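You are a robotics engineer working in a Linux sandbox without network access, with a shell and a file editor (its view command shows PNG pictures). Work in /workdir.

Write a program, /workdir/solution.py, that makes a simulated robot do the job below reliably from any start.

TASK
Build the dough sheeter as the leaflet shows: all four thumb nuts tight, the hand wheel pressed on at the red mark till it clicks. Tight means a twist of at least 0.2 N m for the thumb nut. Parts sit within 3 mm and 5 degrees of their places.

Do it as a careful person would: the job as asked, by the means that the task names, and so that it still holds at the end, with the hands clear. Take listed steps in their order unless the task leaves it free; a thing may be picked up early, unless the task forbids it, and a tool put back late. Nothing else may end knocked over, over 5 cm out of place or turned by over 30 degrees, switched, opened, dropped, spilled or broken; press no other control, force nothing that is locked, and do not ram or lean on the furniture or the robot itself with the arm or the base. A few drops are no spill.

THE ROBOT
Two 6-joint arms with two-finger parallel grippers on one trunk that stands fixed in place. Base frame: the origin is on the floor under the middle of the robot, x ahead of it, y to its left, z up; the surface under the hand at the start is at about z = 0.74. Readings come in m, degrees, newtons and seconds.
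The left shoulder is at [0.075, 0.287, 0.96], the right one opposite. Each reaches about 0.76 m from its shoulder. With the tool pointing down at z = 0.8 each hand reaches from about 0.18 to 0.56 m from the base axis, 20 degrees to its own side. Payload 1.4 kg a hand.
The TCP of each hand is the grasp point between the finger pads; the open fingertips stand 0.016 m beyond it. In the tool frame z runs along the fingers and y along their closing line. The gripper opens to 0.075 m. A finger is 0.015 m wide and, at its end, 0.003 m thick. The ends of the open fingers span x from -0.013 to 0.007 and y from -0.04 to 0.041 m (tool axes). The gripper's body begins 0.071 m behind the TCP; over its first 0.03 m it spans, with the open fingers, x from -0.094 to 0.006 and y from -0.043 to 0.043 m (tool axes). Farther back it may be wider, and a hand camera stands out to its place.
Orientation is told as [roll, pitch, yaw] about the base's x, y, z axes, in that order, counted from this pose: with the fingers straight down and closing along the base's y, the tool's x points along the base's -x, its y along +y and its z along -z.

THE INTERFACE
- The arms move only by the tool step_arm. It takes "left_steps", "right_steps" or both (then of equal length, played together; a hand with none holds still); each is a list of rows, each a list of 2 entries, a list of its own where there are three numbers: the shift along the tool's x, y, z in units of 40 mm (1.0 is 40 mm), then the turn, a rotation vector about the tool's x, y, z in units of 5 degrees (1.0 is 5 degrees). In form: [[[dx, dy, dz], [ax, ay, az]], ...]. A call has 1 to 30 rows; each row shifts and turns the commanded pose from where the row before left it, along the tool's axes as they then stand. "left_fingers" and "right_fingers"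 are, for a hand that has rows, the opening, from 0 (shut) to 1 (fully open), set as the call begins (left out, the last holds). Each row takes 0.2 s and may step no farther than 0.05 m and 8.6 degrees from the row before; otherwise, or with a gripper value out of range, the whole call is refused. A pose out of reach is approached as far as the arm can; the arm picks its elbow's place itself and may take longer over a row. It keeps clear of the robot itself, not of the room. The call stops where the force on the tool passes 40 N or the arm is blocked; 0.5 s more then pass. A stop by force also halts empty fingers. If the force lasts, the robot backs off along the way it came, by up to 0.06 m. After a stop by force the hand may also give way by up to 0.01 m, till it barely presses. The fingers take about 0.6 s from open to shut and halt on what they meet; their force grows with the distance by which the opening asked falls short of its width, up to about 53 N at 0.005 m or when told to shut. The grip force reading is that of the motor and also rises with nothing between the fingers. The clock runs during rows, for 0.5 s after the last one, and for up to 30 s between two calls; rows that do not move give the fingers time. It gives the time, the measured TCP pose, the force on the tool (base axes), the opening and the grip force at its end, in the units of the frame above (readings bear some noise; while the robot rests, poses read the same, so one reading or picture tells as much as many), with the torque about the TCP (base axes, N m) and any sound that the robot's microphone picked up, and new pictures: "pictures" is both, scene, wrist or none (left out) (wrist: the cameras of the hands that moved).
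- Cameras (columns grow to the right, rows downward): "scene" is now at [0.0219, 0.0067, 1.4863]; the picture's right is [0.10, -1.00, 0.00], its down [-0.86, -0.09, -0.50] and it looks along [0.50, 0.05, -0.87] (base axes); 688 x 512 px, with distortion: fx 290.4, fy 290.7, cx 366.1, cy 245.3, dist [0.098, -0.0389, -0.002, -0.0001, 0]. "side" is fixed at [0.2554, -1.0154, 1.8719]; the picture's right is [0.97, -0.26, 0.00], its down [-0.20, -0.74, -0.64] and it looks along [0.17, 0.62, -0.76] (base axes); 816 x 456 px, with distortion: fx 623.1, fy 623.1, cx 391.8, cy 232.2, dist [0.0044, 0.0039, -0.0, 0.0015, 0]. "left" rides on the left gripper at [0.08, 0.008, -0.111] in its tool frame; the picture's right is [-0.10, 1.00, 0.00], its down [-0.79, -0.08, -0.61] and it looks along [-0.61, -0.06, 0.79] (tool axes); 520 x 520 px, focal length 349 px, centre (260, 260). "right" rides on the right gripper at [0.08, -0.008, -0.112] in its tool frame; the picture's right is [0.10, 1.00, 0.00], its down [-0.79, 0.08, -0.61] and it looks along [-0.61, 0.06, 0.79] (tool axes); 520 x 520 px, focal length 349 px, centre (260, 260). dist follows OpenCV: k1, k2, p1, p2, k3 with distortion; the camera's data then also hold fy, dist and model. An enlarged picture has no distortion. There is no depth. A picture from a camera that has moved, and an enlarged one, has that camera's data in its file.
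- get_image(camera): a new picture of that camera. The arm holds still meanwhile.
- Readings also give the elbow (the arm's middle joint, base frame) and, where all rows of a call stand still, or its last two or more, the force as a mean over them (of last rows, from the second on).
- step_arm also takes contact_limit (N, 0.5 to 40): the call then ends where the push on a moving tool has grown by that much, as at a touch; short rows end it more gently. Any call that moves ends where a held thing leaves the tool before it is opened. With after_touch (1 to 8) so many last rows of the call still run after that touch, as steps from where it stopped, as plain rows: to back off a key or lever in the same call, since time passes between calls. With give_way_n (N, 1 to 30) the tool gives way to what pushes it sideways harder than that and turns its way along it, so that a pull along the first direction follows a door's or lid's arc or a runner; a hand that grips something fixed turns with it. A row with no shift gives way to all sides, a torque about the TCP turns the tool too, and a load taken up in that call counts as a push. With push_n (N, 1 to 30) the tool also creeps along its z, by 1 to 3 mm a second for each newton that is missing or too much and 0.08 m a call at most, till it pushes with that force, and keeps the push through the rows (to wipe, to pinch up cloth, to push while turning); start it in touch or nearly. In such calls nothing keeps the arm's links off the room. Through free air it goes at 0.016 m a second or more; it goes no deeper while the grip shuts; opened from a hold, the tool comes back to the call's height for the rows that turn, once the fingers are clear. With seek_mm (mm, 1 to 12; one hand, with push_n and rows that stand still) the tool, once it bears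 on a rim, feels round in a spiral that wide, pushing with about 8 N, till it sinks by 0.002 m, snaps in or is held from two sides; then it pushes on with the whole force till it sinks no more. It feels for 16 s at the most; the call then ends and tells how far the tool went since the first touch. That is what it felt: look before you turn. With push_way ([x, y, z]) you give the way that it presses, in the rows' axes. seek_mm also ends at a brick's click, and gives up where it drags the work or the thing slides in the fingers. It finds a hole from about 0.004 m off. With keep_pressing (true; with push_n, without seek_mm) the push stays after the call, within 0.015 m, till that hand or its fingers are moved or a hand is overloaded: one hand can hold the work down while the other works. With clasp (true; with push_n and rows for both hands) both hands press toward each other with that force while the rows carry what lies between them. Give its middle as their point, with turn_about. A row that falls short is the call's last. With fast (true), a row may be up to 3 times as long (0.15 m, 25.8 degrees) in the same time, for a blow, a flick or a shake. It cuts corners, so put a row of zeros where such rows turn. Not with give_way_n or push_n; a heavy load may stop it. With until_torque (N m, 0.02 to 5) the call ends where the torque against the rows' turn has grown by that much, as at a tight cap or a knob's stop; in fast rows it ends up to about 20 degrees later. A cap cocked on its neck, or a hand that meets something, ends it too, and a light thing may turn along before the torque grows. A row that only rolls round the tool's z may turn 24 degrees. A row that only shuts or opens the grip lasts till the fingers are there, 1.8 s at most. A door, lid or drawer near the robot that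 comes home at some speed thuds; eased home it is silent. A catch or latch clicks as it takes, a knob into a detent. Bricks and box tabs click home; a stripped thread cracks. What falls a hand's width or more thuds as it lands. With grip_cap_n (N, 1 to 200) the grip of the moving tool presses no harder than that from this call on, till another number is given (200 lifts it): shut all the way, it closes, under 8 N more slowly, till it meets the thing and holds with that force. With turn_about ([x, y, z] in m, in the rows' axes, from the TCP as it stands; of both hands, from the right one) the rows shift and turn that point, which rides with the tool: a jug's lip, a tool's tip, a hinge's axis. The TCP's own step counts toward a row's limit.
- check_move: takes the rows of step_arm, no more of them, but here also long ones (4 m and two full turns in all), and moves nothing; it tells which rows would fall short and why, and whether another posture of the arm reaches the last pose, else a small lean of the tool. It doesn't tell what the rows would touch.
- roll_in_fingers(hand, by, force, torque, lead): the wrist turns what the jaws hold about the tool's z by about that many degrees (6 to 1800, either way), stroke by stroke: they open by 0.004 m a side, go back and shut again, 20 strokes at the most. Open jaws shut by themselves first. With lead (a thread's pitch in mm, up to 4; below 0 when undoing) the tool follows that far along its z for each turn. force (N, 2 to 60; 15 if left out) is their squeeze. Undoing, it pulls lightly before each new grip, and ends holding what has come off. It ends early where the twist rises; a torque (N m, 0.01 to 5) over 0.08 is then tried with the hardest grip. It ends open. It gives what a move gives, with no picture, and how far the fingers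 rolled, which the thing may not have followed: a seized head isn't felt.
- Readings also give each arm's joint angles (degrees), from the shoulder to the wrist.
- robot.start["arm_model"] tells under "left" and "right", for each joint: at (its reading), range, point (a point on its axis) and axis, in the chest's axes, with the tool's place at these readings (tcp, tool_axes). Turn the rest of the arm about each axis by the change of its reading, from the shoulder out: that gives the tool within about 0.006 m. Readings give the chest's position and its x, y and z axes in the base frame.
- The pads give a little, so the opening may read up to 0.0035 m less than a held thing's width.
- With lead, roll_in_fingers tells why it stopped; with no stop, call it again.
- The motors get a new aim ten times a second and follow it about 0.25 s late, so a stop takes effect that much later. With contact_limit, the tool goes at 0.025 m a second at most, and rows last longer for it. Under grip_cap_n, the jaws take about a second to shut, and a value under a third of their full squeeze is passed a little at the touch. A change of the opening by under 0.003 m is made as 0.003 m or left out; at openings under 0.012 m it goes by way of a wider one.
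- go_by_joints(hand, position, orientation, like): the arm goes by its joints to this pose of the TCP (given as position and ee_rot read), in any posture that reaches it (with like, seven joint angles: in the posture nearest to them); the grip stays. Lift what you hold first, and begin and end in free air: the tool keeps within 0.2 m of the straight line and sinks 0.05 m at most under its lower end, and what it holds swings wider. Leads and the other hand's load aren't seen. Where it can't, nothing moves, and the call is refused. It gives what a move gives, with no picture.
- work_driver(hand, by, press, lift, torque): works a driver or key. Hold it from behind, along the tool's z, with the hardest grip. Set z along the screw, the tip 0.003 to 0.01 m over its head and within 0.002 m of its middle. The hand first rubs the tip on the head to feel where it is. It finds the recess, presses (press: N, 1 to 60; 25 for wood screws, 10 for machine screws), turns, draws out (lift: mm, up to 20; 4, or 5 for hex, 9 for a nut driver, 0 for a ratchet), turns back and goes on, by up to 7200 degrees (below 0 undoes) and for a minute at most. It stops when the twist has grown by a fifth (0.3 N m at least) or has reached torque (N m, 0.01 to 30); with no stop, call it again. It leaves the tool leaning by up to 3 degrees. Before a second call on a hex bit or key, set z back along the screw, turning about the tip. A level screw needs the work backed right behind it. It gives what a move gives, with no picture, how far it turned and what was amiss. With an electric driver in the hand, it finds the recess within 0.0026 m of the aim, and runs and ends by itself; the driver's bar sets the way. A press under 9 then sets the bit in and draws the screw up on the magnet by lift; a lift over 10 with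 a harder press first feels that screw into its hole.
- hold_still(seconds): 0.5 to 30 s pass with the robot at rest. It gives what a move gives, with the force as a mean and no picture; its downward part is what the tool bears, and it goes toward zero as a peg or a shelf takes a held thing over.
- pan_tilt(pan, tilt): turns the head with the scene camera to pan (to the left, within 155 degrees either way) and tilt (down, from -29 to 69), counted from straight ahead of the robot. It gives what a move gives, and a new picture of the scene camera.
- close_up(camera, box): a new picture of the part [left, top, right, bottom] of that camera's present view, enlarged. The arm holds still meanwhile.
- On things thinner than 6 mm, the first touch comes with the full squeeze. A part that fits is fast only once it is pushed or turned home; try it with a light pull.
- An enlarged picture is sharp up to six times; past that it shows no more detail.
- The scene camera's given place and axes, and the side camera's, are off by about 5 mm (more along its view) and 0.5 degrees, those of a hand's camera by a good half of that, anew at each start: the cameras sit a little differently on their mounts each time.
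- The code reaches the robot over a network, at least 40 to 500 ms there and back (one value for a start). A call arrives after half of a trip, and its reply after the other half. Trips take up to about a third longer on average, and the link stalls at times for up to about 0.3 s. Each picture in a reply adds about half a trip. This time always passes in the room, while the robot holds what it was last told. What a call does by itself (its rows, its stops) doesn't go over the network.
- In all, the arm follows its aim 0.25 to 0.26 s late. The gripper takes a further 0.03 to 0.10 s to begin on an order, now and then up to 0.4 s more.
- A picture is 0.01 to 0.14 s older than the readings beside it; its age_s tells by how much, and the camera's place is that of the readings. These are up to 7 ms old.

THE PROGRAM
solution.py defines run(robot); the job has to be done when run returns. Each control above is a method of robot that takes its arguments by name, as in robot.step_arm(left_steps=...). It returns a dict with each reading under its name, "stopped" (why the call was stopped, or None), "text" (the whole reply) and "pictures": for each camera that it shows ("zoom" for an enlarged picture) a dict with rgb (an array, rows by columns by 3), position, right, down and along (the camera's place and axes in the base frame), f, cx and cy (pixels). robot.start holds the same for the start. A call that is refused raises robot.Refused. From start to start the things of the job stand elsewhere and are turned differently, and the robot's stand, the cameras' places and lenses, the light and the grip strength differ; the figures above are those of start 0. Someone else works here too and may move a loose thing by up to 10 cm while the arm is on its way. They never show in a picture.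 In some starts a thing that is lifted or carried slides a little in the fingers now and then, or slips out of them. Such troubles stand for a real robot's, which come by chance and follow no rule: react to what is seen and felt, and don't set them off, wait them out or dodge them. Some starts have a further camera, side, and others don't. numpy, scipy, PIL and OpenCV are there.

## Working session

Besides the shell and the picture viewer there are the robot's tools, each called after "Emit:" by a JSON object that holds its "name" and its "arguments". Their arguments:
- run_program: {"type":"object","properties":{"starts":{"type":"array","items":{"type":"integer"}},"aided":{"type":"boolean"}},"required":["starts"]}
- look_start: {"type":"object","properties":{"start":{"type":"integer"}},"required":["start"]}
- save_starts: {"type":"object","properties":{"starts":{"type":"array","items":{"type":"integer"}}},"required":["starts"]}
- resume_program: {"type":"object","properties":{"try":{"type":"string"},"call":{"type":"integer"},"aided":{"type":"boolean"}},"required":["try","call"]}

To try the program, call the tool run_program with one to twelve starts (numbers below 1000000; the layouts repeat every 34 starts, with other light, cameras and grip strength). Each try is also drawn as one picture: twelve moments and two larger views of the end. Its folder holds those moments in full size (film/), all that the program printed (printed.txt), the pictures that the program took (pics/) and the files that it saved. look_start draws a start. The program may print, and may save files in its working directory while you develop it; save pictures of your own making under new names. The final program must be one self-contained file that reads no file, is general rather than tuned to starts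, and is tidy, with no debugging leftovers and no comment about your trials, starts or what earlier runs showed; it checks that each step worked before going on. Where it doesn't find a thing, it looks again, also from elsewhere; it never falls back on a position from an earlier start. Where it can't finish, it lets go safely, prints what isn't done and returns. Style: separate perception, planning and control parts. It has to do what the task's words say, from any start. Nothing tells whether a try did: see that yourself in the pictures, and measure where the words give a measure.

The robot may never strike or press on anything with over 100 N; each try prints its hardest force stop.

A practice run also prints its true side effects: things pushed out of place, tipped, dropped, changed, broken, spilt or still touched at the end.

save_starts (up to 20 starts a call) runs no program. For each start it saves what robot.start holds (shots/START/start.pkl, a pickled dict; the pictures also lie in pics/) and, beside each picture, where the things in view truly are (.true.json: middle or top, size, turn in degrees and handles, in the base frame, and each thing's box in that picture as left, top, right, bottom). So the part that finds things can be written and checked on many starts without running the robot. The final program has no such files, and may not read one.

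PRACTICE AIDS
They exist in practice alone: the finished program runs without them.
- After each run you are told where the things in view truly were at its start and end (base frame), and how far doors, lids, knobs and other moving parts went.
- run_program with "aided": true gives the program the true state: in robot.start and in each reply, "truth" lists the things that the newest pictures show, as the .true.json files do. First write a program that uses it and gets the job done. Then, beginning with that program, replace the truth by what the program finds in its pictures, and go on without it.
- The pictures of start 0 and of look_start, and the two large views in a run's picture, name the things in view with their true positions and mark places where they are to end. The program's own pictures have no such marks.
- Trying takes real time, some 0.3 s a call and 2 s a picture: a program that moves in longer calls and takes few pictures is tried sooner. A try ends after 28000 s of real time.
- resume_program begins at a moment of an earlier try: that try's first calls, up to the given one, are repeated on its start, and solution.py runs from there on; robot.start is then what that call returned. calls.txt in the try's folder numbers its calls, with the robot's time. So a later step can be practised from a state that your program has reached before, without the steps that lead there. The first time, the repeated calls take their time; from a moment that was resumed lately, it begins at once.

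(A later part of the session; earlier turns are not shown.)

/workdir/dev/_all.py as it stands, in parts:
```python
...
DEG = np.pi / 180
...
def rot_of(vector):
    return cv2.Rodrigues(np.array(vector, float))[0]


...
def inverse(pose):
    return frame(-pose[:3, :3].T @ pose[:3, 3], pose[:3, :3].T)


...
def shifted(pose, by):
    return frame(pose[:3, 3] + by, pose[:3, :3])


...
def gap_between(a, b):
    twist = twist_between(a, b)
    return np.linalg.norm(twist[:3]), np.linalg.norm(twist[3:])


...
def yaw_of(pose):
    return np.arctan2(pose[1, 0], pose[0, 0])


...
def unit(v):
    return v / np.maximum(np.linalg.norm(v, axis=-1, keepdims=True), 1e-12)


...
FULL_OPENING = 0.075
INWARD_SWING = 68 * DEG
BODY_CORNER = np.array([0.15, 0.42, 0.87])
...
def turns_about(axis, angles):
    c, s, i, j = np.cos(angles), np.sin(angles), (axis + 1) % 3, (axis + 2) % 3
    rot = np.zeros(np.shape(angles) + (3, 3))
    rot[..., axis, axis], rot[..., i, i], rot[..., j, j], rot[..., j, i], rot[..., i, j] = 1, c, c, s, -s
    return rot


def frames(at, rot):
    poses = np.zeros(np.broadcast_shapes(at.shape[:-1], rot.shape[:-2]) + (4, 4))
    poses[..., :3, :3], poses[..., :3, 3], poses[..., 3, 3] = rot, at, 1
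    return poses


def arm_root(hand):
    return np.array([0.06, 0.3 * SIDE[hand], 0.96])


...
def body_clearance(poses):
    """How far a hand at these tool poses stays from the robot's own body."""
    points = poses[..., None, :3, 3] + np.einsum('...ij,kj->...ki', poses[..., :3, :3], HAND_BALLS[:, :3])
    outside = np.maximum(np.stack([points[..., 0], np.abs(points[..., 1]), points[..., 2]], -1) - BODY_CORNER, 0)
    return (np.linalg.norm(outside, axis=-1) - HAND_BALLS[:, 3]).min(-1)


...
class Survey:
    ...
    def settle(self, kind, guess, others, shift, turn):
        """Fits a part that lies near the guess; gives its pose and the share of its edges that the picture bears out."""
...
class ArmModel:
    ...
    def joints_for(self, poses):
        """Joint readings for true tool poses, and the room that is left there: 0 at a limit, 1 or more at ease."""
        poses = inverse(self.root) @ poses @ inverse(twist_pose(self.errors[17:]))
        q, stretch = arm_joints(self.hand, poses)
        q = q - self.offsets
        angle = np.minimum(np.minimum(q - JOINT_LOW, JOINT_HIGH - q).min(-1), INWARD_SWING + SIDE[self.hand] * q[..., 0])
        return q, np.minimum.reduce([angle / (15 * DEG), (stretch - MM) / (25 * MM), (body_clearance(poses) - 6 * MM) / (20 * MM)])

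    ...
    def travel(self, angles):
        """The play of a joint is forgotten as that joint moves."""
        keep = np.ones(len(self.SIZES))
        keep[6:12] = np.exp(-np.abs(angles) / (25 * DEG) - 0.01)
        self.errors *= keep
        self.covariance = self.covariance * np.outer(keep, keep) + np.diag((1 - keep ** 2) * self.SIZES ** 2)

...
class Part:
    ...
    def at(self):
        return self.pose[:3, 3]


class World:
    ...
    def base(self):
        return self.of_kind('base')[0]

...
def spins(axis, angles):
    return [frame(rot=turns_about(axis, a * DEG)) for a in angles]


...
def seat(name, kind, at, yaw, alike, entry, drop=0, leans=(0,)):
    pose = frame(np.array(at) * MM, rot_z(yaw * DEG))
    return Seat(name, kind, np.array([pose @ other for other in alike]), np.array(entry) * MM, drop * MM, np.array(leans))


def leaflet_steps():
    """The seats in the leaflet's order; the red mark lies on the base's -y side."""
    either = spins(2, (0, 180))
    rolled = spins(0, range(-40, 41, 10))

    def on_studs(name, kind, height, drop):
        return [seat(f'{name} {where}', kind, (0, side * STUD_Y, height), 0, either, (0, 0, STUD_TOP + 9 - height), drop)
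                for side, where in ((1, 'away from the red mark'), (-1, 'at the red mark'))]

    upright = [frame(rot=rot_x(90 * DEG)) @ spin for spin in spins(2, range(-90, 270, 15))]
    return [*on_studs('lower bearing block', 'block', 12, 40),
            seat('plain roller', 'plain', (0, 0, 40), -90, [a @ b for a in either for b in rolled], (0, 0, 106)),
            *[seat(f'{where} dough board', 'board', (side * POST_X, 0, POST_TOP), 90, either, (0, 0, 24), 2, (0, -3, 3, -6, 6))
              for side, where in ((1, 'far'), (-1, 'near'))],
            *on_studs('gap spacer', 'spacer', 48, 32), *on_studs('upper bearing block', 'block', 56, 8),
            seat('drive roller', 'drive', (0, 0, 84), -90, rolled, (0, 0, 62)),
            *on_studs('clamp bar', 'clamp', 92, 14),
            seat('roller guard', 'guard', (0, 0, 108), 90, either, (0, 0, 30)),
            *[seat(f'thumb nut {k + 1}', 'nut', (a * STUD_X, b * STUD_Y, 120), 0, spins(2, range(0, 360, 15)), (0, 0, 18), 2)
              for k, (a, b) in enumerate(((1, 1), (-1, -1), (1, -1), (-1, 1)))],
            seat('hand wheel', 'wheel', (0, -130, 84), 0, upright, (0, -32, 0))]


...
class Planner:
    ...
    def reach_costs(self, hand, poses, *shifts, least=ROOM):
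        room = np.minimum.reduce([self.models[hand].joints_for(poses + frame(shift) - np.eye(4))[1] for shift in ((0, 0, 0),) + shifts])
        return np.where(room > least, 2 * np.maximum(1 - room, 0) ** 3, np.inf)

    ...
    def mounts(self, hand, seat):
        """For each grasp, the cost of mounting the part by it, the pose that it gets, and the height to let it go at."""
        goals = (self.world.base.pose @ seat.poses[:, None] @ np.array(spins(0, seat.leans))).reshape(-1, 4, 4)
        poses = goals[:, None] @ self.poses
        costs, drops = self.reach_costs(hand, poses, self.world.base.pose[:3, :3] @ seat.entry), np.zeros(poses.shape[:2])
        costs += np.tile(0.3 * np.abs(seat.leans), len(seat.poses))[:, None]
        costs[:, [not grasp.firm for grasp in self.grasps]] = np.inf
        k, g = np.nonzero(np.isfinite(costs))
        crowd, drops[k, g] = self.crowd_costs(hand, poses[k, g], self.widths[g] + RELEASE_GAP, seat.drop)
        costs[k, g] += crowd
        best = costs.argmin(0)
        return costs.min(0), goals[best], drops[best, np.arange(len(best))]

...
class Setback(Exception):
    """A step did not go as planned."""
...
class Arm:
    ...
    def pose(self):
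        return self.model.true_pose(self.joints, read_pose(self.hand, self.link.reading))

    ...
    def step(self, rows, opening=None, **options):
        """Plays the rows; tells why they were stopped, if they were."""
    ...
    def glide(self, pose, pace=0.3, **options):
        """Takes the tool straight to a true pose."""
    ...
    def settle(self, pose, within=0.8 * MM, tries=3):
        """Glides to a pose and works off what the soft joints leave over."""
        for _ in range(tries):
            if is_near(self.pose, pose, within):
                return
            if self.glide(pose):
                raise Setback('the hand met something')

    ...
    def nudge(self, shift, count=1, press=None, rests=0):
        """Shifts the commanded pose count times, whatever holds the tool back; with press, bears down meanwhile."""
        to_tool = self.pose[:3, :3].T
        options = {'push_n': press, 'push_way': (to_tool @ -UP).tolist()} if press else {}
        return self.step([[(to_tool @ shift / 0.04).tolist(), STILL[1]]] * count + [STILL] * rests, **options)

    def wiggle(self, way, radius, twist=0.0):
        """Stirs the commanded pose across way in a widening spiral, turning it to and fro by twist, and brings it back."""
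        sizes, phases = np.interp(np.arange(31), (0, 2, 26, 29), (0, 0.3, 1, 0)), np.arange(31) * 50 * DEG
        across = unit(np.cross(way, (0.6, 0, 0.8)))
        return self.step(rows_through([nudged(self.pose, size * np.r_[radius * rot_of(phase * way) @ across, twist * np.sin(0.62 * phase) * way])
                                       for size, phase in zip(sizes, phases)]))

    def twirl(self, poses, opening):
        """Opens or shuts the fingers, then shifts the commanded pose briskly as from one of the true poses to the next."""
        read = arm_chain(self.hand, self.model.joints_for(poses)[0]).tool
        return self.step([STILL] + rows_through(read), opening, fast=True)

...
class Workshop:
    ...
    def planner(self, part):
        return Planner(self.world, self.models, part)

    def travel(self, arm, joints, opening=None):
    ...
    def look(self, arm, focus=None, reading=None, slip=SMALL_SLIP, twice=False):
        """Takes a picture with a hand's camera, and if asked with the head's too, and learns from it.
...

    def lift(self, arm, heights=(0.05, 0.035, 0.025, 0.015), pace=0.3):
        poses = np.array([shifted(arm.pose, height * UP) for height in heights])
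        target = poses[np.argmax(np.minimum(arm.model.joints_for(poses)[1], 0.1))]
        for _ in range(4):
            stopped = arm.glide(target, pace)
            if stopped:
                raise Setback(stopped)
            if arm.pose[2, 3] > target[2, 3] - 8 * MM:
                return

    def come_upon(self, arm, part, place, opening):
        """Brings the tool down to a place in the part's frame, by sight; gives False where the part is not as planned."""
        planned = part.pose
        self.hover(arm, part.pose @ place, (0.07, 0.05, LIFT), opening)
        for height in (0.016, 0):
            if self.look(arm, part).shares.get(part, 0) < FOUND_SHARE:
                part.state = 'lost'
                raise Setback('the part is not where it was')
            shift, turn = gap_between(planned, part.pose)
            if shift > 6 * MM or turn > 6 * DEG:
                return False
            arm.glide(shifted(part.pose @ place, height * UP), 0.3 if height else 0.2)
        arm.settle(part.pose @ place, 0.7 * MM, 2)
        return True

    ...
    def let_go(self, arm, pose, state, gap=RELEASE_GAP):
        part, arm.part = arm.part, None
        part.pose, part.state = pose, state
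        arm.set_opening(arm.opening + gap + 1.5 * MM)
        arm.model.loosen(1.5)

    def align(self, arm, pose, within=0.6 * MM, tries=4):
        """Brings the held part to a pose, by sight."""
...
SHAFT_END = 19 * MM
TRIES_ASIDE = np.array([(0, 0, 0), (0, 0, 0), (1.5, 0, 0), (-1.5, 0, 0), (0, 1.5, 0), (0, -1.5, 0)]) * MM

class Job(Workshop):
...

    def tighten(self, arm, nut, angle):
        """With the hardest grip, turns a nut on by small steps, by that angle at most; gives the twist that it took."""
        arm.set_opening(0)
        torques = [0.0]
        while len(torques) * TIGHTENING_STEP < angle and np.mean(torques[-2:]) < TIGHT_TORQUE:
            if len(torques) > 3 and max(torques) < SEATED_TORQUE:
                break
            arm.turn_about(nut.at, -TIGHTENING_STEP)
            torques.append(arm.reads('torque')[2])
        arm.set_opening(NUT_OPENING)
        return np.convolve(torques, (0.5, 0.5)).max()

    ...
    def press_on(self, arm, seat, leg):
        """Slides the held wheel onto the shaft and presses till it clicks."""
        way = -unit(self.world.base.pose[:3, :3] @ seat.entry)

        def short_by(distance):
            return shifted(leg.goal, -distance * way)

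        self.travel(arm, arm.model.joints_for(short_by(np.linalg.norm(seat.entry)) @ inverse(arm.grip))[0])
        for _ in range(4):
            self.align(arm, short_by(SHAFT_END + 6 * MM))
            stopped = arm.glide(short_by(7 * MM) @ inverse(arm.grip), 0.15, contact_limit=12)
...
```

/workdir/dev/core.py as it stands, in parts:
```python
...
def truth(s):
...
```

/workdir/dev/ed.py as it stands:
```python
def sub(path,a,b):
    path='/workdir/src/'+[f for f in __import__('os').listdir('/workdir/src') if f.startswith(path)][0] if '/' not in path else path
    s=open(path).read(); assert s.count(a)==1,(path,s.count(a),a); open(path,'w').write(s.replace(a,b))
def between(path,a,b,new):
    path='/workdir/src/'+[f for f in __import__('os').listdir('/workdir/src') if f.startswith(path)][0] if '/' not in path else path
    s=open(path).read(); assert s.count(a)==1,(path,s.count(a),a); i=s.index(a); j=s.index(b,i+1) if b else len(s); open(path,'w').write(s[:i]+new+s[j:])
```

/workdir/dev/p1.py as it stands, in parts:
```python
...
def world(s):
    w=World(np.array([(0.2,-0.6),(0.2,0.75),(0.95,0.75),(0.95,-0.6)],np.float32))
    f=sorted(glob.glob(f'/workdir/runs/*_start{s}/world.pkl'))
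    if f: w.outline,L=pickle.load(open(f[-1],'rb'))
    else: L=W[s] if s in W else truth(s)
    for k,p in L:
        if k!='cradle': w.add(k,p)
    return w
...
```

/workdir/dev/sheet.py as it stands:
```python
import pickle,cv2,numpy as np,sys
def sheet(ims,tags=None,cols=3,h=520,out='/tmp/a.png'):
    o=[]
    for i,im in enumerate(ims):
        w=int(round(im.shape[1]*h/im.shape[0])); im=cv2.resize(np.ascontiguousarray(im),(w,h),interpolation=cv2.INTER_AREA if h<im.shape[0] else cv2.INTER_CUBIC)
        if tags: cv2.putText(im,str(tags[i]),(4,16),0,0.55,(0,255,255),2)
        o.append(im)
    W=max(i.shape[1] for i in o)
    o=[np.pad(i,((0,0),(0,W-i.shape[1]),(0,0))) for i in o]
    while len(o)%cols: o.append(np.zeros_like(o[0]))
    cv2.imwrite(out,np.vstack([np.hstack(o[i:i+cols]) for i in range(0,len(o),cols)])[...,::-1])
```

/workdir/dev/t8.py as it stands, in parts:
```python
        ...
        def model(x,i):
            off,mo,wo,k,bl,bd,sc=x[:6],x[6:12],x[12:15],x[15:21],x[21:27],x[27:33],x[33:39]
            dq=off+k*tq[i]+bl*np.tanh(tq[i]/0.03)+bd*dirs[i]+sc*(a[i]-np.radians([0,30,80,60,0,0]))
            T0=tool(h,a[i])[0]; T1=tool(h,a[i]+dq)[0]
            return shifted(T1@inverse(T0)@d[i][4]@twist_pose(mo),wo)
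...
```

View /tmp/a.png

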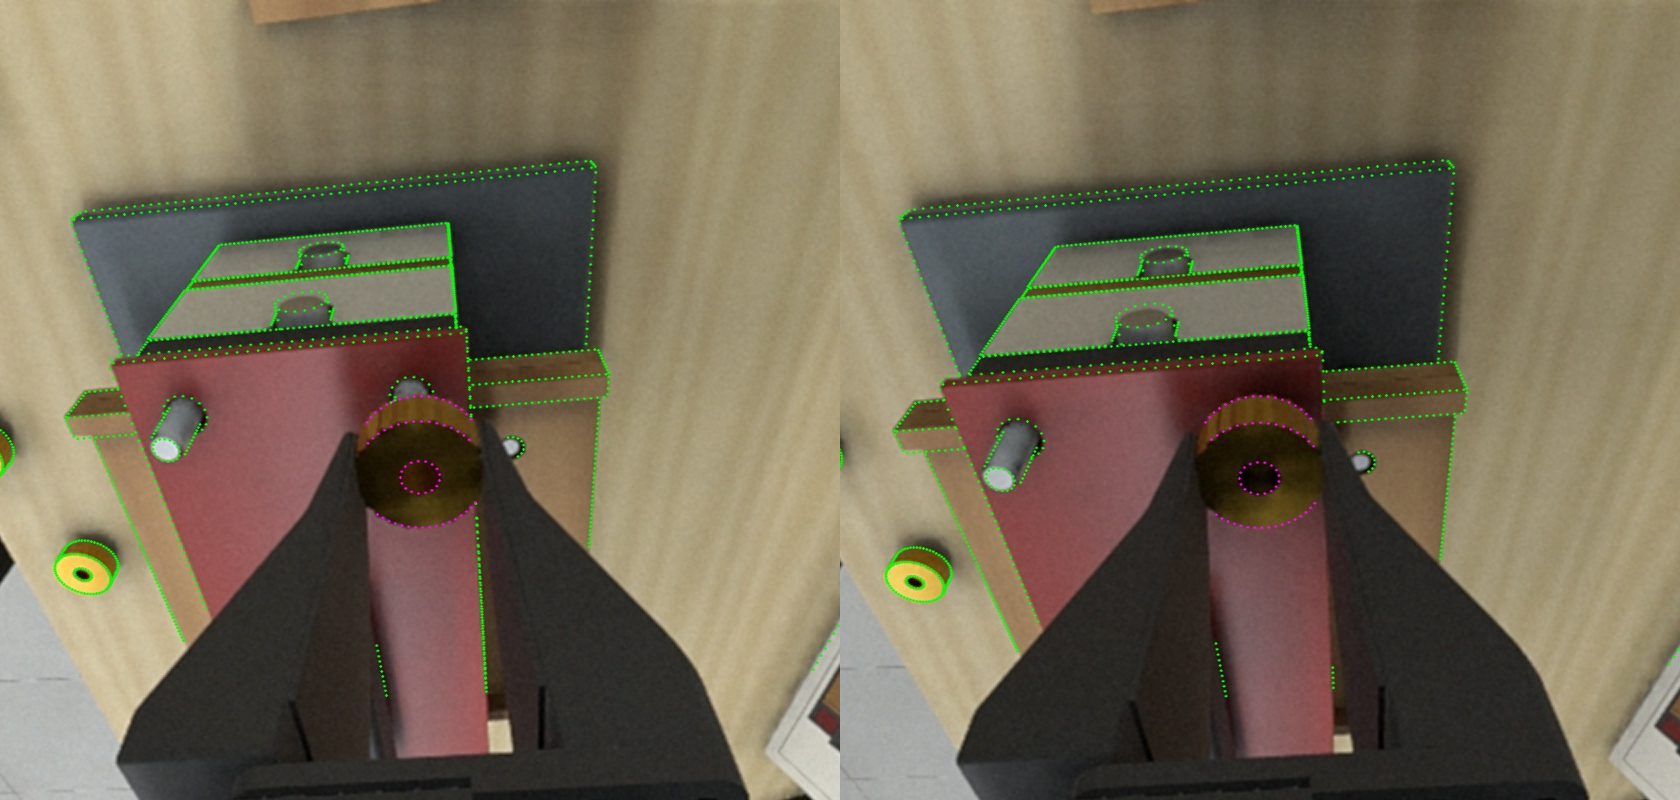

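```bash
cd /workdir/dev; cp -r ../src /tmp/src_v4; cat ed.py; cat > /tmp/e1.py <<'EOF'
from ed import *
between('h','    def wiggle(','    def twirl(','''    def peck(self, way, back, aside, forth):
        """Draws the commanded pose back against way, shifts it aside and pushes it forth again."""
        shifts = np.array([-back / 2 * way] * 2 + [aside] + [forth / 3 * way] * 3) @ self.pose[:3, :3]
        return self.step([[(shift / 0.04).tolist(), STILL[1]] for shift in shifts])

''')
sub('f','''        return q, np.minimum.reduce([angle / (15 * DEG), (stretch - MM) / (25 * MM), (body_clearance(poses) - 6 * MM) / (20 * MM)])''',
'''        bend = (q[..., 2] - STRAIGHTEST_ELBOW) / (25 * DEG) + np.minimum(stretch, 0) / (25 * MM)
        return q, np.minimum.reduce([angle / (15 * DEG), bend, (body_clearance(poses) - 6 * MM) / (20 * MM)])''')
sub('c','INWARD_SWING = 68 * DEG','INWARD_SWING, STRAIGHTEST_ELBOW = 68 * DEG, 26 * DEG')
sub('g','''        return np.where(room > least, 2 * np.maximum(1 - room, 0) ** 3, np.inf)''',
'''        room = np.minimum(room, 1)
        return np.where(room > least, 2 * (1 - room) ** 3 + 0.25 * (1 / np.maximum(room, ROOM) - 1), np.inf)''')
sub('g','(0, 0, 24), 2, (0, -3, 3, -6, 6))','(0, 0, 24), 2, range(-15, 16, 3))')
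sub('g','''        goals = (self.world.base.pose @ seat.poses[:, None] @ np.array(spins(0, seat.leans))).reshape(-1, 4, 4)''',
'''        leaning = frames(np.outer(np.tan(np.abs(seat.leans) * DEG), 13 * MM * UP), turns_about(0, seat.leans * DEG))
        goals = (self.world.base.pose @ seat.poses[:, None] @ leaning).reshape(-1, 4, 4)''')
sub('g','np.tile(0.3 * np.abs(seat.leans), len(seat.poses))','np.tile(0.1 * np.abs(seat.leans) + 0.004 * seat.leans ** 2, len(seat.poses))')
between('i','    def lift(','    def come_upon(','''    def lift(self, arm, heights=(0.05, 0.035, 0.025, 0.015), pace=0.3):
        """Raises the tool by the first of the heights that the arm reaches; at full stretch it also draws it in."""
        inward = unit((arm_root(arm.hand) - arm.pose[:3, 3]) * (1, 1, 0))
        poses = np.array([shifted(arm.pose, height * UP + pull * inward) for pull in (0, 4 * MM, 10 * MM, 25 * MM) for height in heights])
        target = poses[np.argmax(np.minimum(arm.model.joints_for(poses)[1], 0.05))]
        for _ in range(4):
            stopped = arm.glide(target, pace)
            if stopped:
                raise Setback(stopped)
            if arm.pose[2, 3] > target[2, 3] - 8 * MM:
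                return

''')
between('j','TRIES_ASIDE =','    def tighten(','''PECK, PECK_GAP = 10 * MM, 3.5 * MM
PECK_SPOTS = [[(0, 0)] + [(1.8 * MM, a) for a in (0, 180, 60, 240, 120, 300)],
              [(3.3 * MM, a) for a in (0, 180, 30, 210, 150, 330, 60, 240, 120, 300, 90, 270)],
              [(1.6 * MM, a) for a in (30, 210, 150, 330, 90, 270)]]


class Job(Workshop):
    """The steps of the leaflet, and what is done when one of them goes wrong."""

    def peck_around(self, arm, way, spots):
        """From just short of where the held part met something, tries the tool at spots across way; tells if it went in."""
        start = arm.pose[:3, 3]
        for k, spot in enumerate(spots):
            aside = spot - arm.pose[:3, 3]
            arm.peck(way, PECK * (k > 0), aside - (aside @ way) * way, PECK)
            if (arm.pose[:3, 3] - start) @ way > (PECK + PECK_GAP) / 2 + 0.5 * MM:
                return True
        arm.nudge(-PECK / 2 * way, 2)
        return False

    def work_in(self, arm, goal, way, meets, stop):
        """Brings the held part along way till it is short of goal by stop; its counterpart begins short of goal by meets.

        Gives the goal, put right across way by where the part has gone in.
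        """
        def miss():
            return (arm.pose @ arm.grip - goal)[:3, 3]

        def is_in():
            return -miss() @ way < (meets + stop) / 2

        for spots in PECK_SPOTS:
            self.align(arm, shifted(goal, -(meets + 4 * MM) * way))
            arm.glide(shifted(goal, -stop * way) @ inverse(arm.grip), 0.15, contact_limit=15)
            view = self.look(arm)
            if not is_in():
                ray = unit((arm.pose @ arm.grip - view.pose)[:3, 3])
                deeper = np.clip(-miss() @ way - meets + 0.5 * MM, -2 * MM, 2 * MM) / max(ray @ way, 0.6)
                middle, across = arm.pose[:3, 3] - miss() - deeper * ray, unit(ray - (ray @ way) * way)
                arm.settle(shifted(arm.pose, -PECK_GAP * way), 0.8 * MM, 2)
                if not self.peck_around(arm, way, [middle + radius * rot_of(angle * DEG * way) @ across for radius, angle in spots]):
                    continue
                self.look(arm)
            if is_in():
                return shifted(goal, miss() - (miss() @ way) * way)
            arm.glide(shifted(arm.pose, -PECK * way))
        raise Setback('the part does not go in')

    def lower_onto(self, arm, seat, leg):
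        """Lowers the held part onto its studs or pins, or into its notches."""
        part = arm.part
        top = {'board': PIN_TOP, 'plain': 68, 'drive': 112}.get(part.kind, STUD_TOP)
        meets = self.world.base.at[2] + top * MM - leg.goal[2, 3]
        self.travel(arm, arm.model.joints_for(shifted(leg.goal, seat.entry) @ inverse(arm.grip))[0])
        if seat.entry[2] > meets + 0.02:
            self.look(arm)
            arm.glide(shifted(leg.goal, (meets + 8 * MM) * UP) @ inverse(arm.grip))
        first, *deeper = [h for h in (meets - 11 * MM, meets - 45 * MM) if h > leg.drop + 4 * MM] + [leg.drop]
        goal = self.work_in(arm, leg.goal, -UP, meets, first)
        for stop in deeper:
            for _ in range(3):
                stopped = arm.glide(shifted(goal, stop * UP) @ inverse(arm.grip), 0.15, contact_limit=15)
                self.look(arm)
                if not stopped and (arm.pose @ arm.grip - goal)[2, 3] < stop + 5 * MM:
                    break
        self.let_go(arm, min(self.world.base.pose @ seat.poses, key=lambda pose: gap_between(pose, goal)[1]), 'mounted')
        self.lift(arm)
        self.look(arm)

''')
between('j','''        way = -unit(self.world.base.pose[:3, :3] @ seat.entry)''','''        self.link.heard = \'\'''','''        entry = self.world.base.pose[:3, :3] @ seat.entry
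        way = -unit(entry)
        self.travel(arm, arm.model.joints_for(shifted(leg.goal, entry) @ inverse(arm.grip))[0])
        goal = self.work_in(arm, leg.goal, way, SHAFT_END, 7 * MM)
''')
sub('j','''            arm.glide(leg.goal @ inverse(arm.grip), 0.1)
            pushes''','''            arm.glide(goal @ inverse(arm.grip), 0.1)
            pushes''')
sub('j','arm.settle(leg.goal @ inverse(arm.grip), 0.7 * MM, 2)','arm.settle(goal @ inverse(arm.grip), 0.7 * MM, 2)')
sub('j','''        if not legs:
            pulls''','''        if not legs:
            if not any(np.isfinite(self.planner(parts[0]).mounts(hand, seat)[0]).any() for hand in SIDE):
                raise Setback('no hand gets at the seat')
            pulls''')
EOF
python /tmp/e1.py || PYTHONPATH=. python /tmp/e1.py; cat p1.py; cat main_dev.py; cat main_noscrew.py; grep -c . ../src/*.py
```

```text
def sub(path,a,b):
    path='/workdir/src/'+[f for f in __import__('os').listdir('/workdir/src') if f.startswith(path)][0] if '/' not in path else path
    s=open(path).read(); assert s.count(a)==1,(path,s.count(a),a); open(path,'w').write(s.replace(a,b))
def between(path,a,b,new):
    path='/workdir/src/'+[f for f in __import__('os').listdir('/workdir/src') if f.startswith(path)][0] if '/' not in path else path
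    s=open(path).read(); assert s.count(a)==1,(path,s.count(a),a); i=s.index(a); j=s.index(b,i+1) if b else len(s); open(path,'w').write(s[:i]+new+s[j:])
from core import *
W=pickle.load(open('/tmp/worlds.pkl','rb'))
def world(s):
    w=World(np.array([(0.2,-0.6),(0.2,0.75),(0.95,0.75),(0.95,-0.6)],np.float32))
    f=sorted(glob.glob(f'/workdir/runs/*_start{s}/world.pkl'))
    if f: w.outline,L=pickle.load(open(f[-1],'rb'))
    else: L=W[s] if s in W else truth(s)
    for k,p in L:
        if k!='cradle': w.add(k,p)
    return w
if __name__=='__main__':
  for s in map(int,sys.argv[1:]):
    w=world(s); M={h:ArmModel(h) for h in SIDE}; out=[]; t0=time.time()
    for st in leaflet_steps():
        c=w.of_kind(st.kind,'loose')
        if not c:
            if st.kind!='nut': continue
            c=[w.add('nut',flat(0.3,0.2,0))]
        legs=[(Planner(w,M,p).next_leg(st),p) for p in c]
        leg,p=min(legs,key=lambda l:l[0].cost if l[0] else 99); o=st.kind[:3]+':'
        for k in range(7):
            if leg is None:
                P=Planner(w,M,p); t1=time.time(); pull=plan_pull(P)
                if pull is None or any(np.isfinite(P.picks(h,p.pose)[0]).any() for h in SIDE):
                    o+='NONE(%.2f,%.2f,%s%s)'%(*p.at[:2],'' if any(np.isfinite(P.picks(h,p.pose)[0]).any() for h in SIDE) else 'P','' if any(np.isfinite(P.mounts(h,st)[0]).any() for h in SIDE) else 'M'); p.pose=w.base.pose@st.poses[0]; break
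                o+='<%s%.1f %dN %dmm %d° out%d %.0fs>'%(pull.hand[0],pull.cost,pull.press,np.linalg.norm(pull.way)*1e3,wrapped(yaw_of(pull.goal)-yaw_of(p.pose))/DEG,np.arccos(-pull.start[2,2])/DEG,time.time()-t1); p.pose=pull.goal
            else:
                p.pose=leg.goal; o+=leg.hand[0].upper()+('' if leg.grasp.firm else '*')
                if leg.final: o+='%.1f'%leg.cost+('/%d'%round(np.arccos(min(leg.goal[2,2],1))/DEG) if st.kind=='board' else ''); break
            leg=Planner(w,M,p).next_leg(st)
        p.state='mounted'
        if st.kind=='nut':
            k=plan_stroke(Planner(w,M,p),p.at,leg.hand if leg else None); o+='(NOSTROKE)' if k is None else '(%s%d t%d %.1f)'%(k.hand[0],round(k.angle/DEG),round(np.arccos(-k.start[2,2])/DEG),k.cost); p.pose=shifted(p.pose,-THREAD_LENGTH*UP)
        out.append(o)
    print(s,w.base.at[:2].round(2),' '.join(out),'%.0fs'%(time.time()-t0),flush=True)
import sys
sys.path.insert(0,'/workdir/dev')
from harness import *
def run(robot):
    w=Job(robot); w.prepare()
    pickle.dump((w.world.outline,[(p.kind,p.pose) for p in w.world.parts]),open('world.pkl','wb'))
    play(w)
import sys
sys.path.insert(0,'/workdir/dev')
from harness import *
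def run(robot):
    Job.screw_down=lambda *a: None
    w=Job(robot); w.prepare()
    pickle.dump((w.world.outline,[(p.kind,p.pose) for p in w.world.parts]),open('world.pkl','wb'))
    play(w)
../src/a_geom.py:190
../src/b_parts.py:72
../src/c_robot.py:104
../src/d_vision.py:186
../src/e_survey.py:162
../src/f_track.py:244
../src/g_plan.py:341
../src/h_control.py:100
../src/i_job.py:183
../src/j_steps.py:200Traceback (most recent call last):
  File "/tmp/e1.py", line 1, in <module>
    from ed import *
ModuleNotFoundError: No module named 'ed'
```

```bash
cd /workdir/dev; grep -c peck ../src/h_control.py ../src/j_steps.py; (OMP_NUM_THREADS=1 python p1.py 5 18 10 0 2 4 6 8 > /tmp/p1a.txt 2>&1 &) ; OMP_NUM_THREADS=1 python p1.py 1 3 7 9 11 12 13 14 > /tmp/p1b.txt 2>&1; sleep 20; cat /tmp/p1a.txt /tmp/p1b.txt
```

```text
../src/h_control.py:1
../src/j_steps.py:3
5 [0.51 0.19] blo:L1.5 blo:R2.5 pla:L0.5 boa:L*L2.0/3 boa:R*L0.8/0 spa:L2.6 spa:<r11.9 8N 40mm 36° out50 2s>NONE(0.73,-0.13,P) blo:RL0.4 blo:R1.3 dri:L0.1 cla:L1.8 cla:L2.0 gua:L0.5 nut:L0.2(l140 t18 2.8) nut:L0.2(l160 t10 2.7) nut:L0.3(l120 t36 3.5) nut:L0.2(l200 t10 2.4) whe:RR0.5 11s
18 [0.55 0.07] blo:L2.0 blo:R2.0 pla:L0.7 boa:L*L3.7/9 boa:R*R1.4/0 spa:RL1.6 spa:R1.9 blo:L0.7 blo:R0.7 dri:L0.3 cla:RL1.5 cla:<r-0.8 3N 50mm 14° out50 3s>R1.8 gua:L1.0 nut:L0.4(l120 t36 3.5) nut:R0.4(r120 t36 3.4) nut:R0.7(r80 t41 4.3) nut:L0.1(l160 t10 2.8) whe:<r1.4 3N 100mm 0° out50 5s>R0.9 15s
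10 [0.56 0.17] blo:L2.3 blo:R3.2 pla:L0.3 boa:L*L4.0/12 boa:<r2.0 3N 20mm -8° out54 5s>R*R3.5/15 spa:L1.3 spa:R4.1 blo:RL0.5 blo:R3.2 dri:L0.7 cla:L1.9 cla:R3.8 gua:L3.0 nut:L0.4(l120 t36 3.5) nut:L0.4(l120 t36 3.5) nut:L0.7(l80 t41 4.3) nut:L0.2(l160 t10 2.8) whe:R4.5 12s
0 [0.45 0.02] blo:R2.3 blo:R1.5 pla:L0.3 boa:L*L1.5/3 boa:R*R1.1/3 spa:R2.3 spa:R3.9 blo:R1.0 blo:R0.3 dri:L0.2 cla:R2.2 cla:R1.4 gua:L0.2 nut:L0.1(l200 t10 2.5) nut:R0.2(r200 t0 2.4) nut:L0.7(r180 t10 3.0) nut:L0.1(l200 t0 2.4) 6s
2 [0.45 0.22] blo:L1.5 blo:L1.8 pla:L0.3 boa:L1.6/3 boa:L*L0.8/0 spa:L1.1 spa:<l6.2 8N 99mm 29° out50 3s><r-0.3 3N 40mm 26° out44 3s>L2.1 blo:RL0.3 blo:NONE(0.87,0.08,P) dri:L0.1 cla:L1.8 cla:L2.2 gua:L0.4 nut:L0.1(l200 t0 2.4) nut:L0.1(l200 t0 2.4) nut:L0.2(l200 t10 2.5) nut:L0.2(l200 t0 2.4) whe:R0.8 15s
4 [0.45 0.17] blo:L1.5 blo:L1.6 pla:L0.3 boa:L*L1.0/3 boa:R*L1.0/3 spa:L3.2 spa:R2.0 blo:RL0.4 blo:R0.7 dri:L0.1 cla:RL1.3 cla:R3.4 gua:<l-1.0 3N 30mm 2° out35 6s>L0.2 nut:L0.1(l200 t0 2.4) nut:L0.2(l200 t10 2.4) nut:L0.2(l160 t18 2.8) nut:L0.1(l200 t0 2.4) 20s
6 [0.4  0.18] blo:L1.5 blo:R2.0 pla:L0.3 boa:L1.0/3 boa:L1.7/3 spa:L1.4 spa:R1.8 blo:RL0.3 blo:R0.7 dri:L0.1 cla:RL1.4 cla:<r-1.0 3N 30mm 0° out44 3s>R1.7 gua:L0.6 nut:L0.1(l200 t0 2.4) nut:L0.2(l200 t0 2.4) nut:L6.0(l200 t10 2.4) nut:L6.0(l200 t0 2.4) 9s
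8 [0.44 0.04] blo:R3.5 blo:R1.5 pla:L0.3 boa:R*R1.5/0 boa:L*L0.8/0 spa:R3.4 spa:R1.3 blo:RL0.4 blo:R0.4 dri:L0.2 cla:R3.3 cla:R1.4 gua:L0.1 nut:L0.1(l200 t10 2.4) nut:L0.5(r200 t0 2.7) nut:L0.5(r180 t10 2.9) nut:L0.1(l200 t0 2.4) 8s
1 [0.46 0.12] blo:L1.5 blo:R1.9 pla:L0.3 boa:L*L1.1/3 boa:R*L0.9/0 spa:RL1.2 spa:R1.4 blo:L0.7 blo:R0.6 dri:L0.1 cla:RL1.3 cla:R1.6 gua:L0.4 nut:L0.1(l200 t10 2.4) nut:L0.1(l160 t10 2.7) nut:L0.4(l120 t31 3.3) nut:L0.1(l200 t0 2.4) whe:R1.6 13s
3 [0.48 0.07] blo:RL1.5 blo:R1.9 pla:L0.7 boa:R*L1.6/0 boa:L*L0.9/0 spa:L1.3 spa:R1.3 blo:RL0.3 blo:R1.4 dri:L0.2 cla:RL1.4 cla:R1.5 gua:L0.4 nut:L0.1(l180 t10 2.6) nut:L0.4(r160 t10 3.0) nut:L0.7(r120 t31 3.6) nut:L0.1(l200 t0 2.4) 15s
7 [0.41 0.14] blo:L1.5 blo:R1.5 pla:L0.3 boa:L1.3/3 boa:R2.3/0 spa:RL1.1 spa:<r-0.5 3N 69mm 0° out35 3s>R1.9 blo:L0.3 blo:R0.4 dri:L0.1 cla:L2.9 cla:R1.5 gua:L0.1 nut:L0.1(l200 t0 2.4) nut:L0.1(l200 t10 2.4) nut:L0.2(l180 t10 2.6) nut:L0.2(l200 t0 2.4) whe:R0.5 10s
9 [0.46 0.08] blo:RL1.5 blo:R1.6 pla:L0.7 boa:L3.4/3 boa:R*L1.0/0 spa:L2.0 spa:R1.3 blo:RL0.3 blo:R0.4 dri:L0.1 cla:RL1.3 cla:<r-1.0 3N 50mm 0° out14 3s>R1.5 gua:L0.1 nut:L0.1(l200 t10 2.4) nut:L0.4(r180 t10 2.9) nut:L0.4(r120 t31 3.6) nut:L0.1(l200 t0 2.4) 17s
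11 [0.4  0.18] blo:L1.5 blo:L1.6 pla:L0.7 boa:L1.1/3 boa:L1.8/0 spa:L1.5 spa:R1.5 blo:RL0.3 blo:R0.6 dri:L0.1 cla:RL1.3 cla:R1.6 gua:L0.1 nut:L0.1(l200 t0 2.4) nut:L0.3(l200 t0 2.4) nut:L0.3(l200 t10 2.4) nut:L0.4(l200 t0 2.4) whe:R0.8 10s
12 [0.44 0.12] blo:L1.5 blo:L1.9 pla:L0.3 boa:L*L1.0/0 boa:L*R0.9/0 spa:L1.3 spa:R1.3 blo:RL0.3 blo:R0.4 dri:L0.1 cla:RL1.3 cla:R1.5 gua:L0.5 nut:L0.1(l200 t0 2.4) nut:L0.1(l180 t10 2.6) nut:L0.3(l120 t25 3.2) nut:L0.2(l200 t0 2.4) whe:R0.5 9s
13 [0.45 0.17] blo:L1.6 blo:R2.0 pla:L0.3 boa:L*L1.0/3 boa:R*L1.0/3 spa:L3.5 spa:<r-0.9 3N 20mm 5° out35 4s>R1.8 blo:RL0.3 blo:R0.7 dri:L0.1 cla:L2.1 cla:R1.8 gua:L0.1 nut:L0.1(l200 t0 2.4) nut:L0.2(l200 t10 2.4) nut:L0.1(l160 t10 2.7) nut:L0.1(l200 t0 2.4) 13s
14 [0.49 0.21] blo:L1.5 blo:L2.0 pla:L0.7 boa:L*L1.1/3 boa:R*L1.2/3 spa:L1.2 spa:L1.4 blo:L1.0 blo:R1.3 dri:L0.2 cla:L1.8 cla:R2.4 gua:L2.1 nut:L0.1(l200 t10 2.5) nut:L0.1(l200 t10 2.4) nut:L0.2(l140 t25 3.0) nut:L0.1(l200 t0 2.4) whe:<r0.2 3N 100mm -1° out50 5s>RR0.5 12s
```

```bash
cd /workdir/dev; cat core.py; python -c "
from p1 import *
for s in (5,2):
  w=world(s); print([(p.kind[:3],p.at[:2].round(3).tolist(),round(yaw_of(p.pose)/DEG)) for p in w.parts])
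  print([(k[:3],p[:2,3].round(3).tolist()) for k,p in truth(s)])
"
```

```text
import sys,os,pickle,time
sys.path[:0]=['/workdir/src','/workdir/dev']
import glob
exec(compile(''.join(open(f).read() for f in sorted(glob.glob('/workdir/src/*.py'))),'/workdir/dev/_all.py','exec'))
open('/workdir/dev/_all.py','w').write(''.join(open(f).read() for f in sorted(glob.glob('/workdir/src/*.py'))))
from sheet import sheet
np.set_printoptions(precision=4,suppress=True,linewidth=170)
def draw(view,bodies,others=(),k=2,im=None,col=(0,255,0)):
    if im is None: im=cv2.resize(view.rgb,None,fx=k,fy=k,interpolation=cv2.INTER_CUBIC)
    p,t,_=view.visible_edges(bodies,others,most=5000)
    for u in view.project(p): cv2.circle(im,tuple(np.rint(((u+0.5)*k-0.5)*16).astype(int).tolist()),12,col,-1,cv2.LINE_AA,4)
    return im
import json
KIND={'sheeter base':'base','bearing block':'block','gap spacer':'spacer','clamp bar':'clamp','dough board':'board','plain roller':'plain','drive roller':'drive','roller guard':'guard','thumb nut':'nut','hand wheel':'wheel'}
def truth(s):
    th={}
    for f in glob.glob(f'/workdir/shots/{s}/pics/*.true.json'):
        for t in json.load(open(f))['things']: th[(t['name'],tuple(t['centre']))]=t
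    out=[]
    for (n,c),t in sorted(th.items()):
        k=KIND[n]; a=(t['yaw']+(0 if k in('board','guard') else 90))*DEG
        p=flat(c[0],c[1],a,0.766 if k in('plain','drive') else 0.74)
        if k=='drive': p=p@frame((-0.0145,0,0))
        out.append((k,p))
    return out
[('lea', [0.761, 0.19], -8), ('bas', [0.515, 0.19], -2), ('gua', [0.543, 0.637], 14), ('dri', [0.511, 0.381], -1), ('pla', [0.513, 0.459], -1), ('boa', [0.653, 0.237], 90), ('boa', [0.657, 0.031], 94), ('whe', [0.65, -0.143], -101), ('blo', [0.39, -0.182], 168), ('blo', [0.351, -0.062], 76), ('blo', [0.373, -0.231], 2), ('blo', [0.383, -0.298], 146), ('cla', [0.485, -0.083], 171), ('cla', [0.498, -0.011], 11), ('spa', [0.757, -0.132], 98), ('spa', [0.517, -0.176], 135), ('nut', [0.374, 0.015], 0), ('nut', [0.363, 0.278], 0), ('nut', [0.368, 0.077], 0), ('nut', [0.382, 0.222], 0)]
[('blo', [0.351, -0.066]), ('blo', [0.375, -0.235]), ('blo', [0.385, -0.302]), ('blo', [0.391, -0.186]), ('cla', [0.485, -0.086]), ('cla', [0.498, -0.014]), ('boa', [0.65, 0.235]), ('boa', [0.656, 0.029]), ('dri', [0.508, 0.378]), ('spa', [0.518, -0.179]), ('spa', [0.758, -0.133]), ('pla', [0.508, 0.456]), ('gua', [0.537, 0.634]), ('bas', [0.512, 0.187]), ('nut', [0.36, 0.273]), ('nut', [0.379, 0.218])]
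[('lea', [0.718, 0.262], 12), ('bas', [0.45, 0.218], 0), ('gua', [0.505, 0.62], 2), ('dri', [0.455, 0.413], 2), ('pla', [0.451, 0.491], 2), ('boa', [0.61, 0.229], 82), ('boa', [0.571, 0.018], 8), ('whe', [0.583, -0.109], -108), ('blo', [0.875, 0.084], 7), ('blo', [0.512, -0.251], 149), ('blo', [0.313, 0.0], 62), ('blo', [0.301, -0.099], 63), ('cla', [0.388, -0.163], 88), ('cla', [0.411, 0.048], 173), ('spa', [0.434, -0.054], 61), ('spa', [0.732, -0.037], 101), ('nut', [0.292, 0.275], 0), ('nut', [0.308, 0.352], 0), ('nut', [0.319, 0.206], 0), ('nut', [0.318, 0.148], 0)]
[('blo', [0.3, -0.097]), ('blo', [0.312, 0.003]), ('blo', [0.428, -0.325]), ('blo', [0.51, -0.25]), ('cla', [0.387, -0.161]), ('cla', [0.411, 0.05]), ('boa', [0.57, 0.02]), ('boa', [0.61, 0.23]), ('dri', [0.456, 0.414]), ('spa', [0.433, -0.052]), ('spa', [0.731, -0.036]), ('pla', [0.452, 0.493]), ('gua', [0.506, 0.622]), ('bas', [0.45, 0.22]), ('nut', [0.292, 0.278]), ('nut', [0.308, 0.354])]
```

```bash
cd /workdir/runs; ls; grep -l "slipped\|left the\|leaves" */log.txt */printed.txt 2>/dev/null; grep -n "slipped" */log.txt | cut -c1-200
```

```text
002_start1
003_start0
004_start0
005_start0
006_start0
007_start12
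007_start14
007_start2
007_start7
008_start12
009_start1
009_start11
010_start11
011_start1
011_start11
012_start11
013_start0
014_start11
015_start11
016_start11
017_start11
018_start11
019_start11
020_start11
021_start2
022_start2
023_start2
024_start11
025_start11
026_start1
026_start12
026_start2
027_start10
027_start14
027_start17
027_start18
027_start5
027_start7
028_start14
008_start12/log.txt
026_start1/log.txt
026_start12/log.txt
008_start12/printed.txt
026_start1/printed.txt
026_start12/printed.txt
026_start1/log.txt:31:SETBACK in lower_onto the part slipped out of the fingers
026_start1/log.txt:535:SETBACK in take the part slipped out of the fingers
026_start12/log.txt:67:SETBACK in take the part slipped out of the fingers
```

```bash
cd /workdir/runs; sed -n 15,36p 026_start1/log.txt | cut -c1-260; echo; sed -n 52,70p 026_start12/log.txt | cut -c1-260; echo; grep -n "left the\|leaves" 008_start12/log.txt | cut -c1-300; cat 026_start12/printed.txt | cut -c1-200
```

```text
  #18 44s(6) l n30 [298.2 -61.7 864.3] [3.9 -20.1 -119.1] F [0 -0 0] T [-0.02 0.02 0.03] w38.0 g0 f=38.0  
  #19 45s(1) l n1 [299.9 -64.7 853.9] [4.0 -20.2 -119.1] F [-1 1 1] T [0.00 0.00 0.01] w38.0 g0 f=38.0  
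  look4 l ok1 tool[1.8 0.7 -0.2][0.4 -0.3 0.2] focus0.87[-0.8 1.2 -0.0][-0.0 -0.0 0.1] EST-TRUE[11.9 -2.1 -0.0] ray[-0.26 -0.43 -0.87] low: 
  #21 47s(2) l n7 [293.8 -68.7 799.8] [4.1 -20.8 -120.2] F [-0 0 1] T [-0.01 0.01 0.01] w38.0 g0   
     glide [-6.1 -2.0 -54.2][-0.5 0.4 -0.7] left [-0.5 0.6 -0.7][0.1 0.2 0.3]
  look5 l ok1 tool[0.5 -0.5 -0.4][0.1 -0.0 0.0] focus0.74[-0.1 0.0 0.0][-0.0 0.0 -0.0] EST-TRUE[11.9 -2.1 0.0] ray[-0.32 -0.54 -0.78] low: 
  #23 49s(2) l n5 [292.1 -67.5 782.3] [4.0 -20.8 -120.2] F [-0 0 0] T [0.00 -0.02 0.03] w38.0 g0   
     glide [-1.1 1.2 -16.2][0.0 0.2 0.3] left [0.5 -0.3 1.1][-0.0 0.2 0.3]
  #24 50s(1) l n1 [293.0 -68.0 783.0] [3.8 -21.0 -119.7] F [-1 0 0] T [-0.01 -0.01 0.00] w38.0 g0   
     glide [0.5 -0.3 1.1][-0.0 0.2 0.3] left [-0.4 0.3 0.3][0.1 -0.1 -0.1]
  #25 51s(2) l n1 [293.0 -68.3 782.6] [3.7 -21.2 -119.7] F [-1 1 0] T [0.03 -0.02 0.01] w23.8 g51 f=0.0  
  #26 53s(3) l n7 [292.6 -67.0 831.2] [3.3 -21.0 -119.6] F [1 0 -1] T [-0.02 0.01 0.00] w23.8 g51   
     glide [0.0 0.0 50.0][0.0 0.0 0.0] left [0.7 -0.2 1.8][-0.3 -0.2 0.0]
  look6 l ok1 tool[-1.0 0.3 -0.1][0.1 0.1 -0.1] grip0.76[2.2 0.4 -0.4][0.2 -0.1 0.8] EST-TRUE[12.9 -0.8 -0.0] ray[-0.34 -0.59 -0.73] low: 
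LOWER_ONTO left lower bearing block away from the red mark cost1.5 drop21 final1 grasp[-14 -0 38][-0.31 0.00 -0.95]
  #28 56s(4) l n30 [393.0 46.2 878.7] [1.7 -19.0 -68.5] F [2 0 -1] T [-0.03 0.01 -0.02] w0.0 g40  stopped in row 14 (left hand): the held thing left the tool; the commanded pose is now the measured one 
SETBACK in lower_onto the part slipped out of the fingers
WITHDRAW
  #29 58s(2) l n7 [393.1 46.6 927.9] [1.6 -19.0 -68.5] F [-0 -0 -1] T [0.00 0.01 0.00] w0.0 g40   
     glide [0.0 0.0 50.0][0.0 0.0 0.0] left [-0.6 0.6 1.0][0.1 -0.0 0.0]
  #30 64s(5) l n27 [71.6 499.8 1003.8] [-0.2 -1.3 86.6] F [0 1 1] T [-0.02 0.03 0.02] w0.0 g39   
SURVEY  

COMPLETE lower bearing block at the red mark
TAKE left block[300 -95 740] cost1.7 drop21 final1 grasp[-14 -0 38][-0.31 0.00 -0.95]
  #42 88s(4) l n20 [298.6 -124.8 855.4] [1.4 -21.1 -95.3] F [-1 1 0] T [0.02 -0.01 0.02] w37.7 g0 f=38.0  
  look13 l ok1 tool[-0.7 0.5 -0.8][0.2 0.1 -0.0] focus0.91[-0.2 0.2 -0.0][0.0 -0.0 -0.2] EST-TRUE[-2.2 4.7 -0.0] ray[-0.08 -0.49 -0.87] low: 
  #44 91s(2) l n7 [298.2 -126.8 799.4] [1.1 -21.7 -95.6] F [0 -0 1] T [0.02 -0.04 0.00] w37.7 g0   
     glide [-0.7 -0.9 -55.7][-0.4 0.4 -0.5] left [-0.9 0.6 0.2][0.2 0.1 -0.1]
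  look14 l ok1 tool[-0.5 -0.3 0.3][0.0 0.0 -0.1] focus0.83[0.3 0.2 -0.0][-0.0 -0.0 0.2] EST-TRUE[-1.9 4.9 -0.0] ray[-0.10 -0.64 -0.76] low: 
  #46 93s(1) l n5 [297.6 -124.9 783.5] [1.1 -21.6 -95.6] F [-0 0 1] T [-0.01 -0.02 0.03] w37.7 g0   
     glide [-0.0 1.1 -16.1][0.2 0.1 0.1] left [0.4 -0.9 -0.3][0.1 0.1 0.1]
  #47 94s(1) l n1 [298.2 -126.1 782.2] [0.7 -21.7 -95.4] F [-1 2 0] T [0.02 -0.02 0.02] w37.7 g0   
     glide [0.4 -0.9 -0.3][0.1 0.1 0.1] left [-0.2 0.3 1.0][0.1 -0.3 0.0]
  #48 95s(1) l n1 [297.7 -127.0 782.8] [0.8 -21.4 -95.6] F [2 -3 -0] T [0.02 0.02 0.01] w37.7 g0   
     glide [-0.2 0.3 1.0][0.1 -0.3 0.0] left [0.3 1.1 0.4][-0.2 -0.2 0.2]
  #49 97s(2) l n1 [297.7 -125.9 781.8] [0.7 -21.3 -95.4] F [0 1 0] T [0.00 0.00 0.02] w23.7 g58 f=0.0  
  #50 98s(2) l n7 [297.0 -125.7 821.9] [0.6 -21.2 -95.5] F [1 0 -0] T [-0.04 0.02 -0.04] w0.0 g44  stopped in row 6 (left hand): the held thing left the tool; the commanded pose is now the measured one 
SETBACK in take the part slipped out of the fingers
WITHDRAW
  #51 101s(2) l n7 [297.4 -125.3 870.9] [0.7 -21.3 -95.5] F [1 -3 0] T [0.01 0.00 0.01] w0.0 g44   
     glide [0.0 0.0 50.0][0.0 0.0 0.0] left [0.1 0.1 0.9][0.1 0.1 -0.0]

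25:  #26 61s l step n29 [396.5 34.5 906.4] [-0.6 -18.8 -48.1] F [-0 1 -1] T [0.01 0.01 -0.02] w0.0 g45  stopped in row 14 (left hand): the held thing left the tool; the commanded pose is now the measured one {'heard': 'thud', 'stopped in row 14 (left hand)': 'the held thing left the tool; the comman
26:SETBACK in lower_onto stopped in row 14 (left hand): the held thing left the tool; the commanded pose is now the measured one
27:SETBACK in mount stopped in row 14 (left hand): the held thing left the tool; the commanded pose is now the measured one
lower bearing block at the red mark: the part slipped out of the fingers
stuck gap spacer at the red mark [ 63.3612  14.749  -59.6047]
gap spacer at the red mark: a pose is out of reach
gap spacer at the red mark: the part is not where it was
gap spacer at the red mark: the part is not to be seen
gap spacer at the red mark: the part is not to be seen
gap spacer at the red mark: the part is not to be seen
gap spacer at the red mark: the part is not to be seen
FAILED 6 gap spacer at the red mark
calls 347 real 769 s
```

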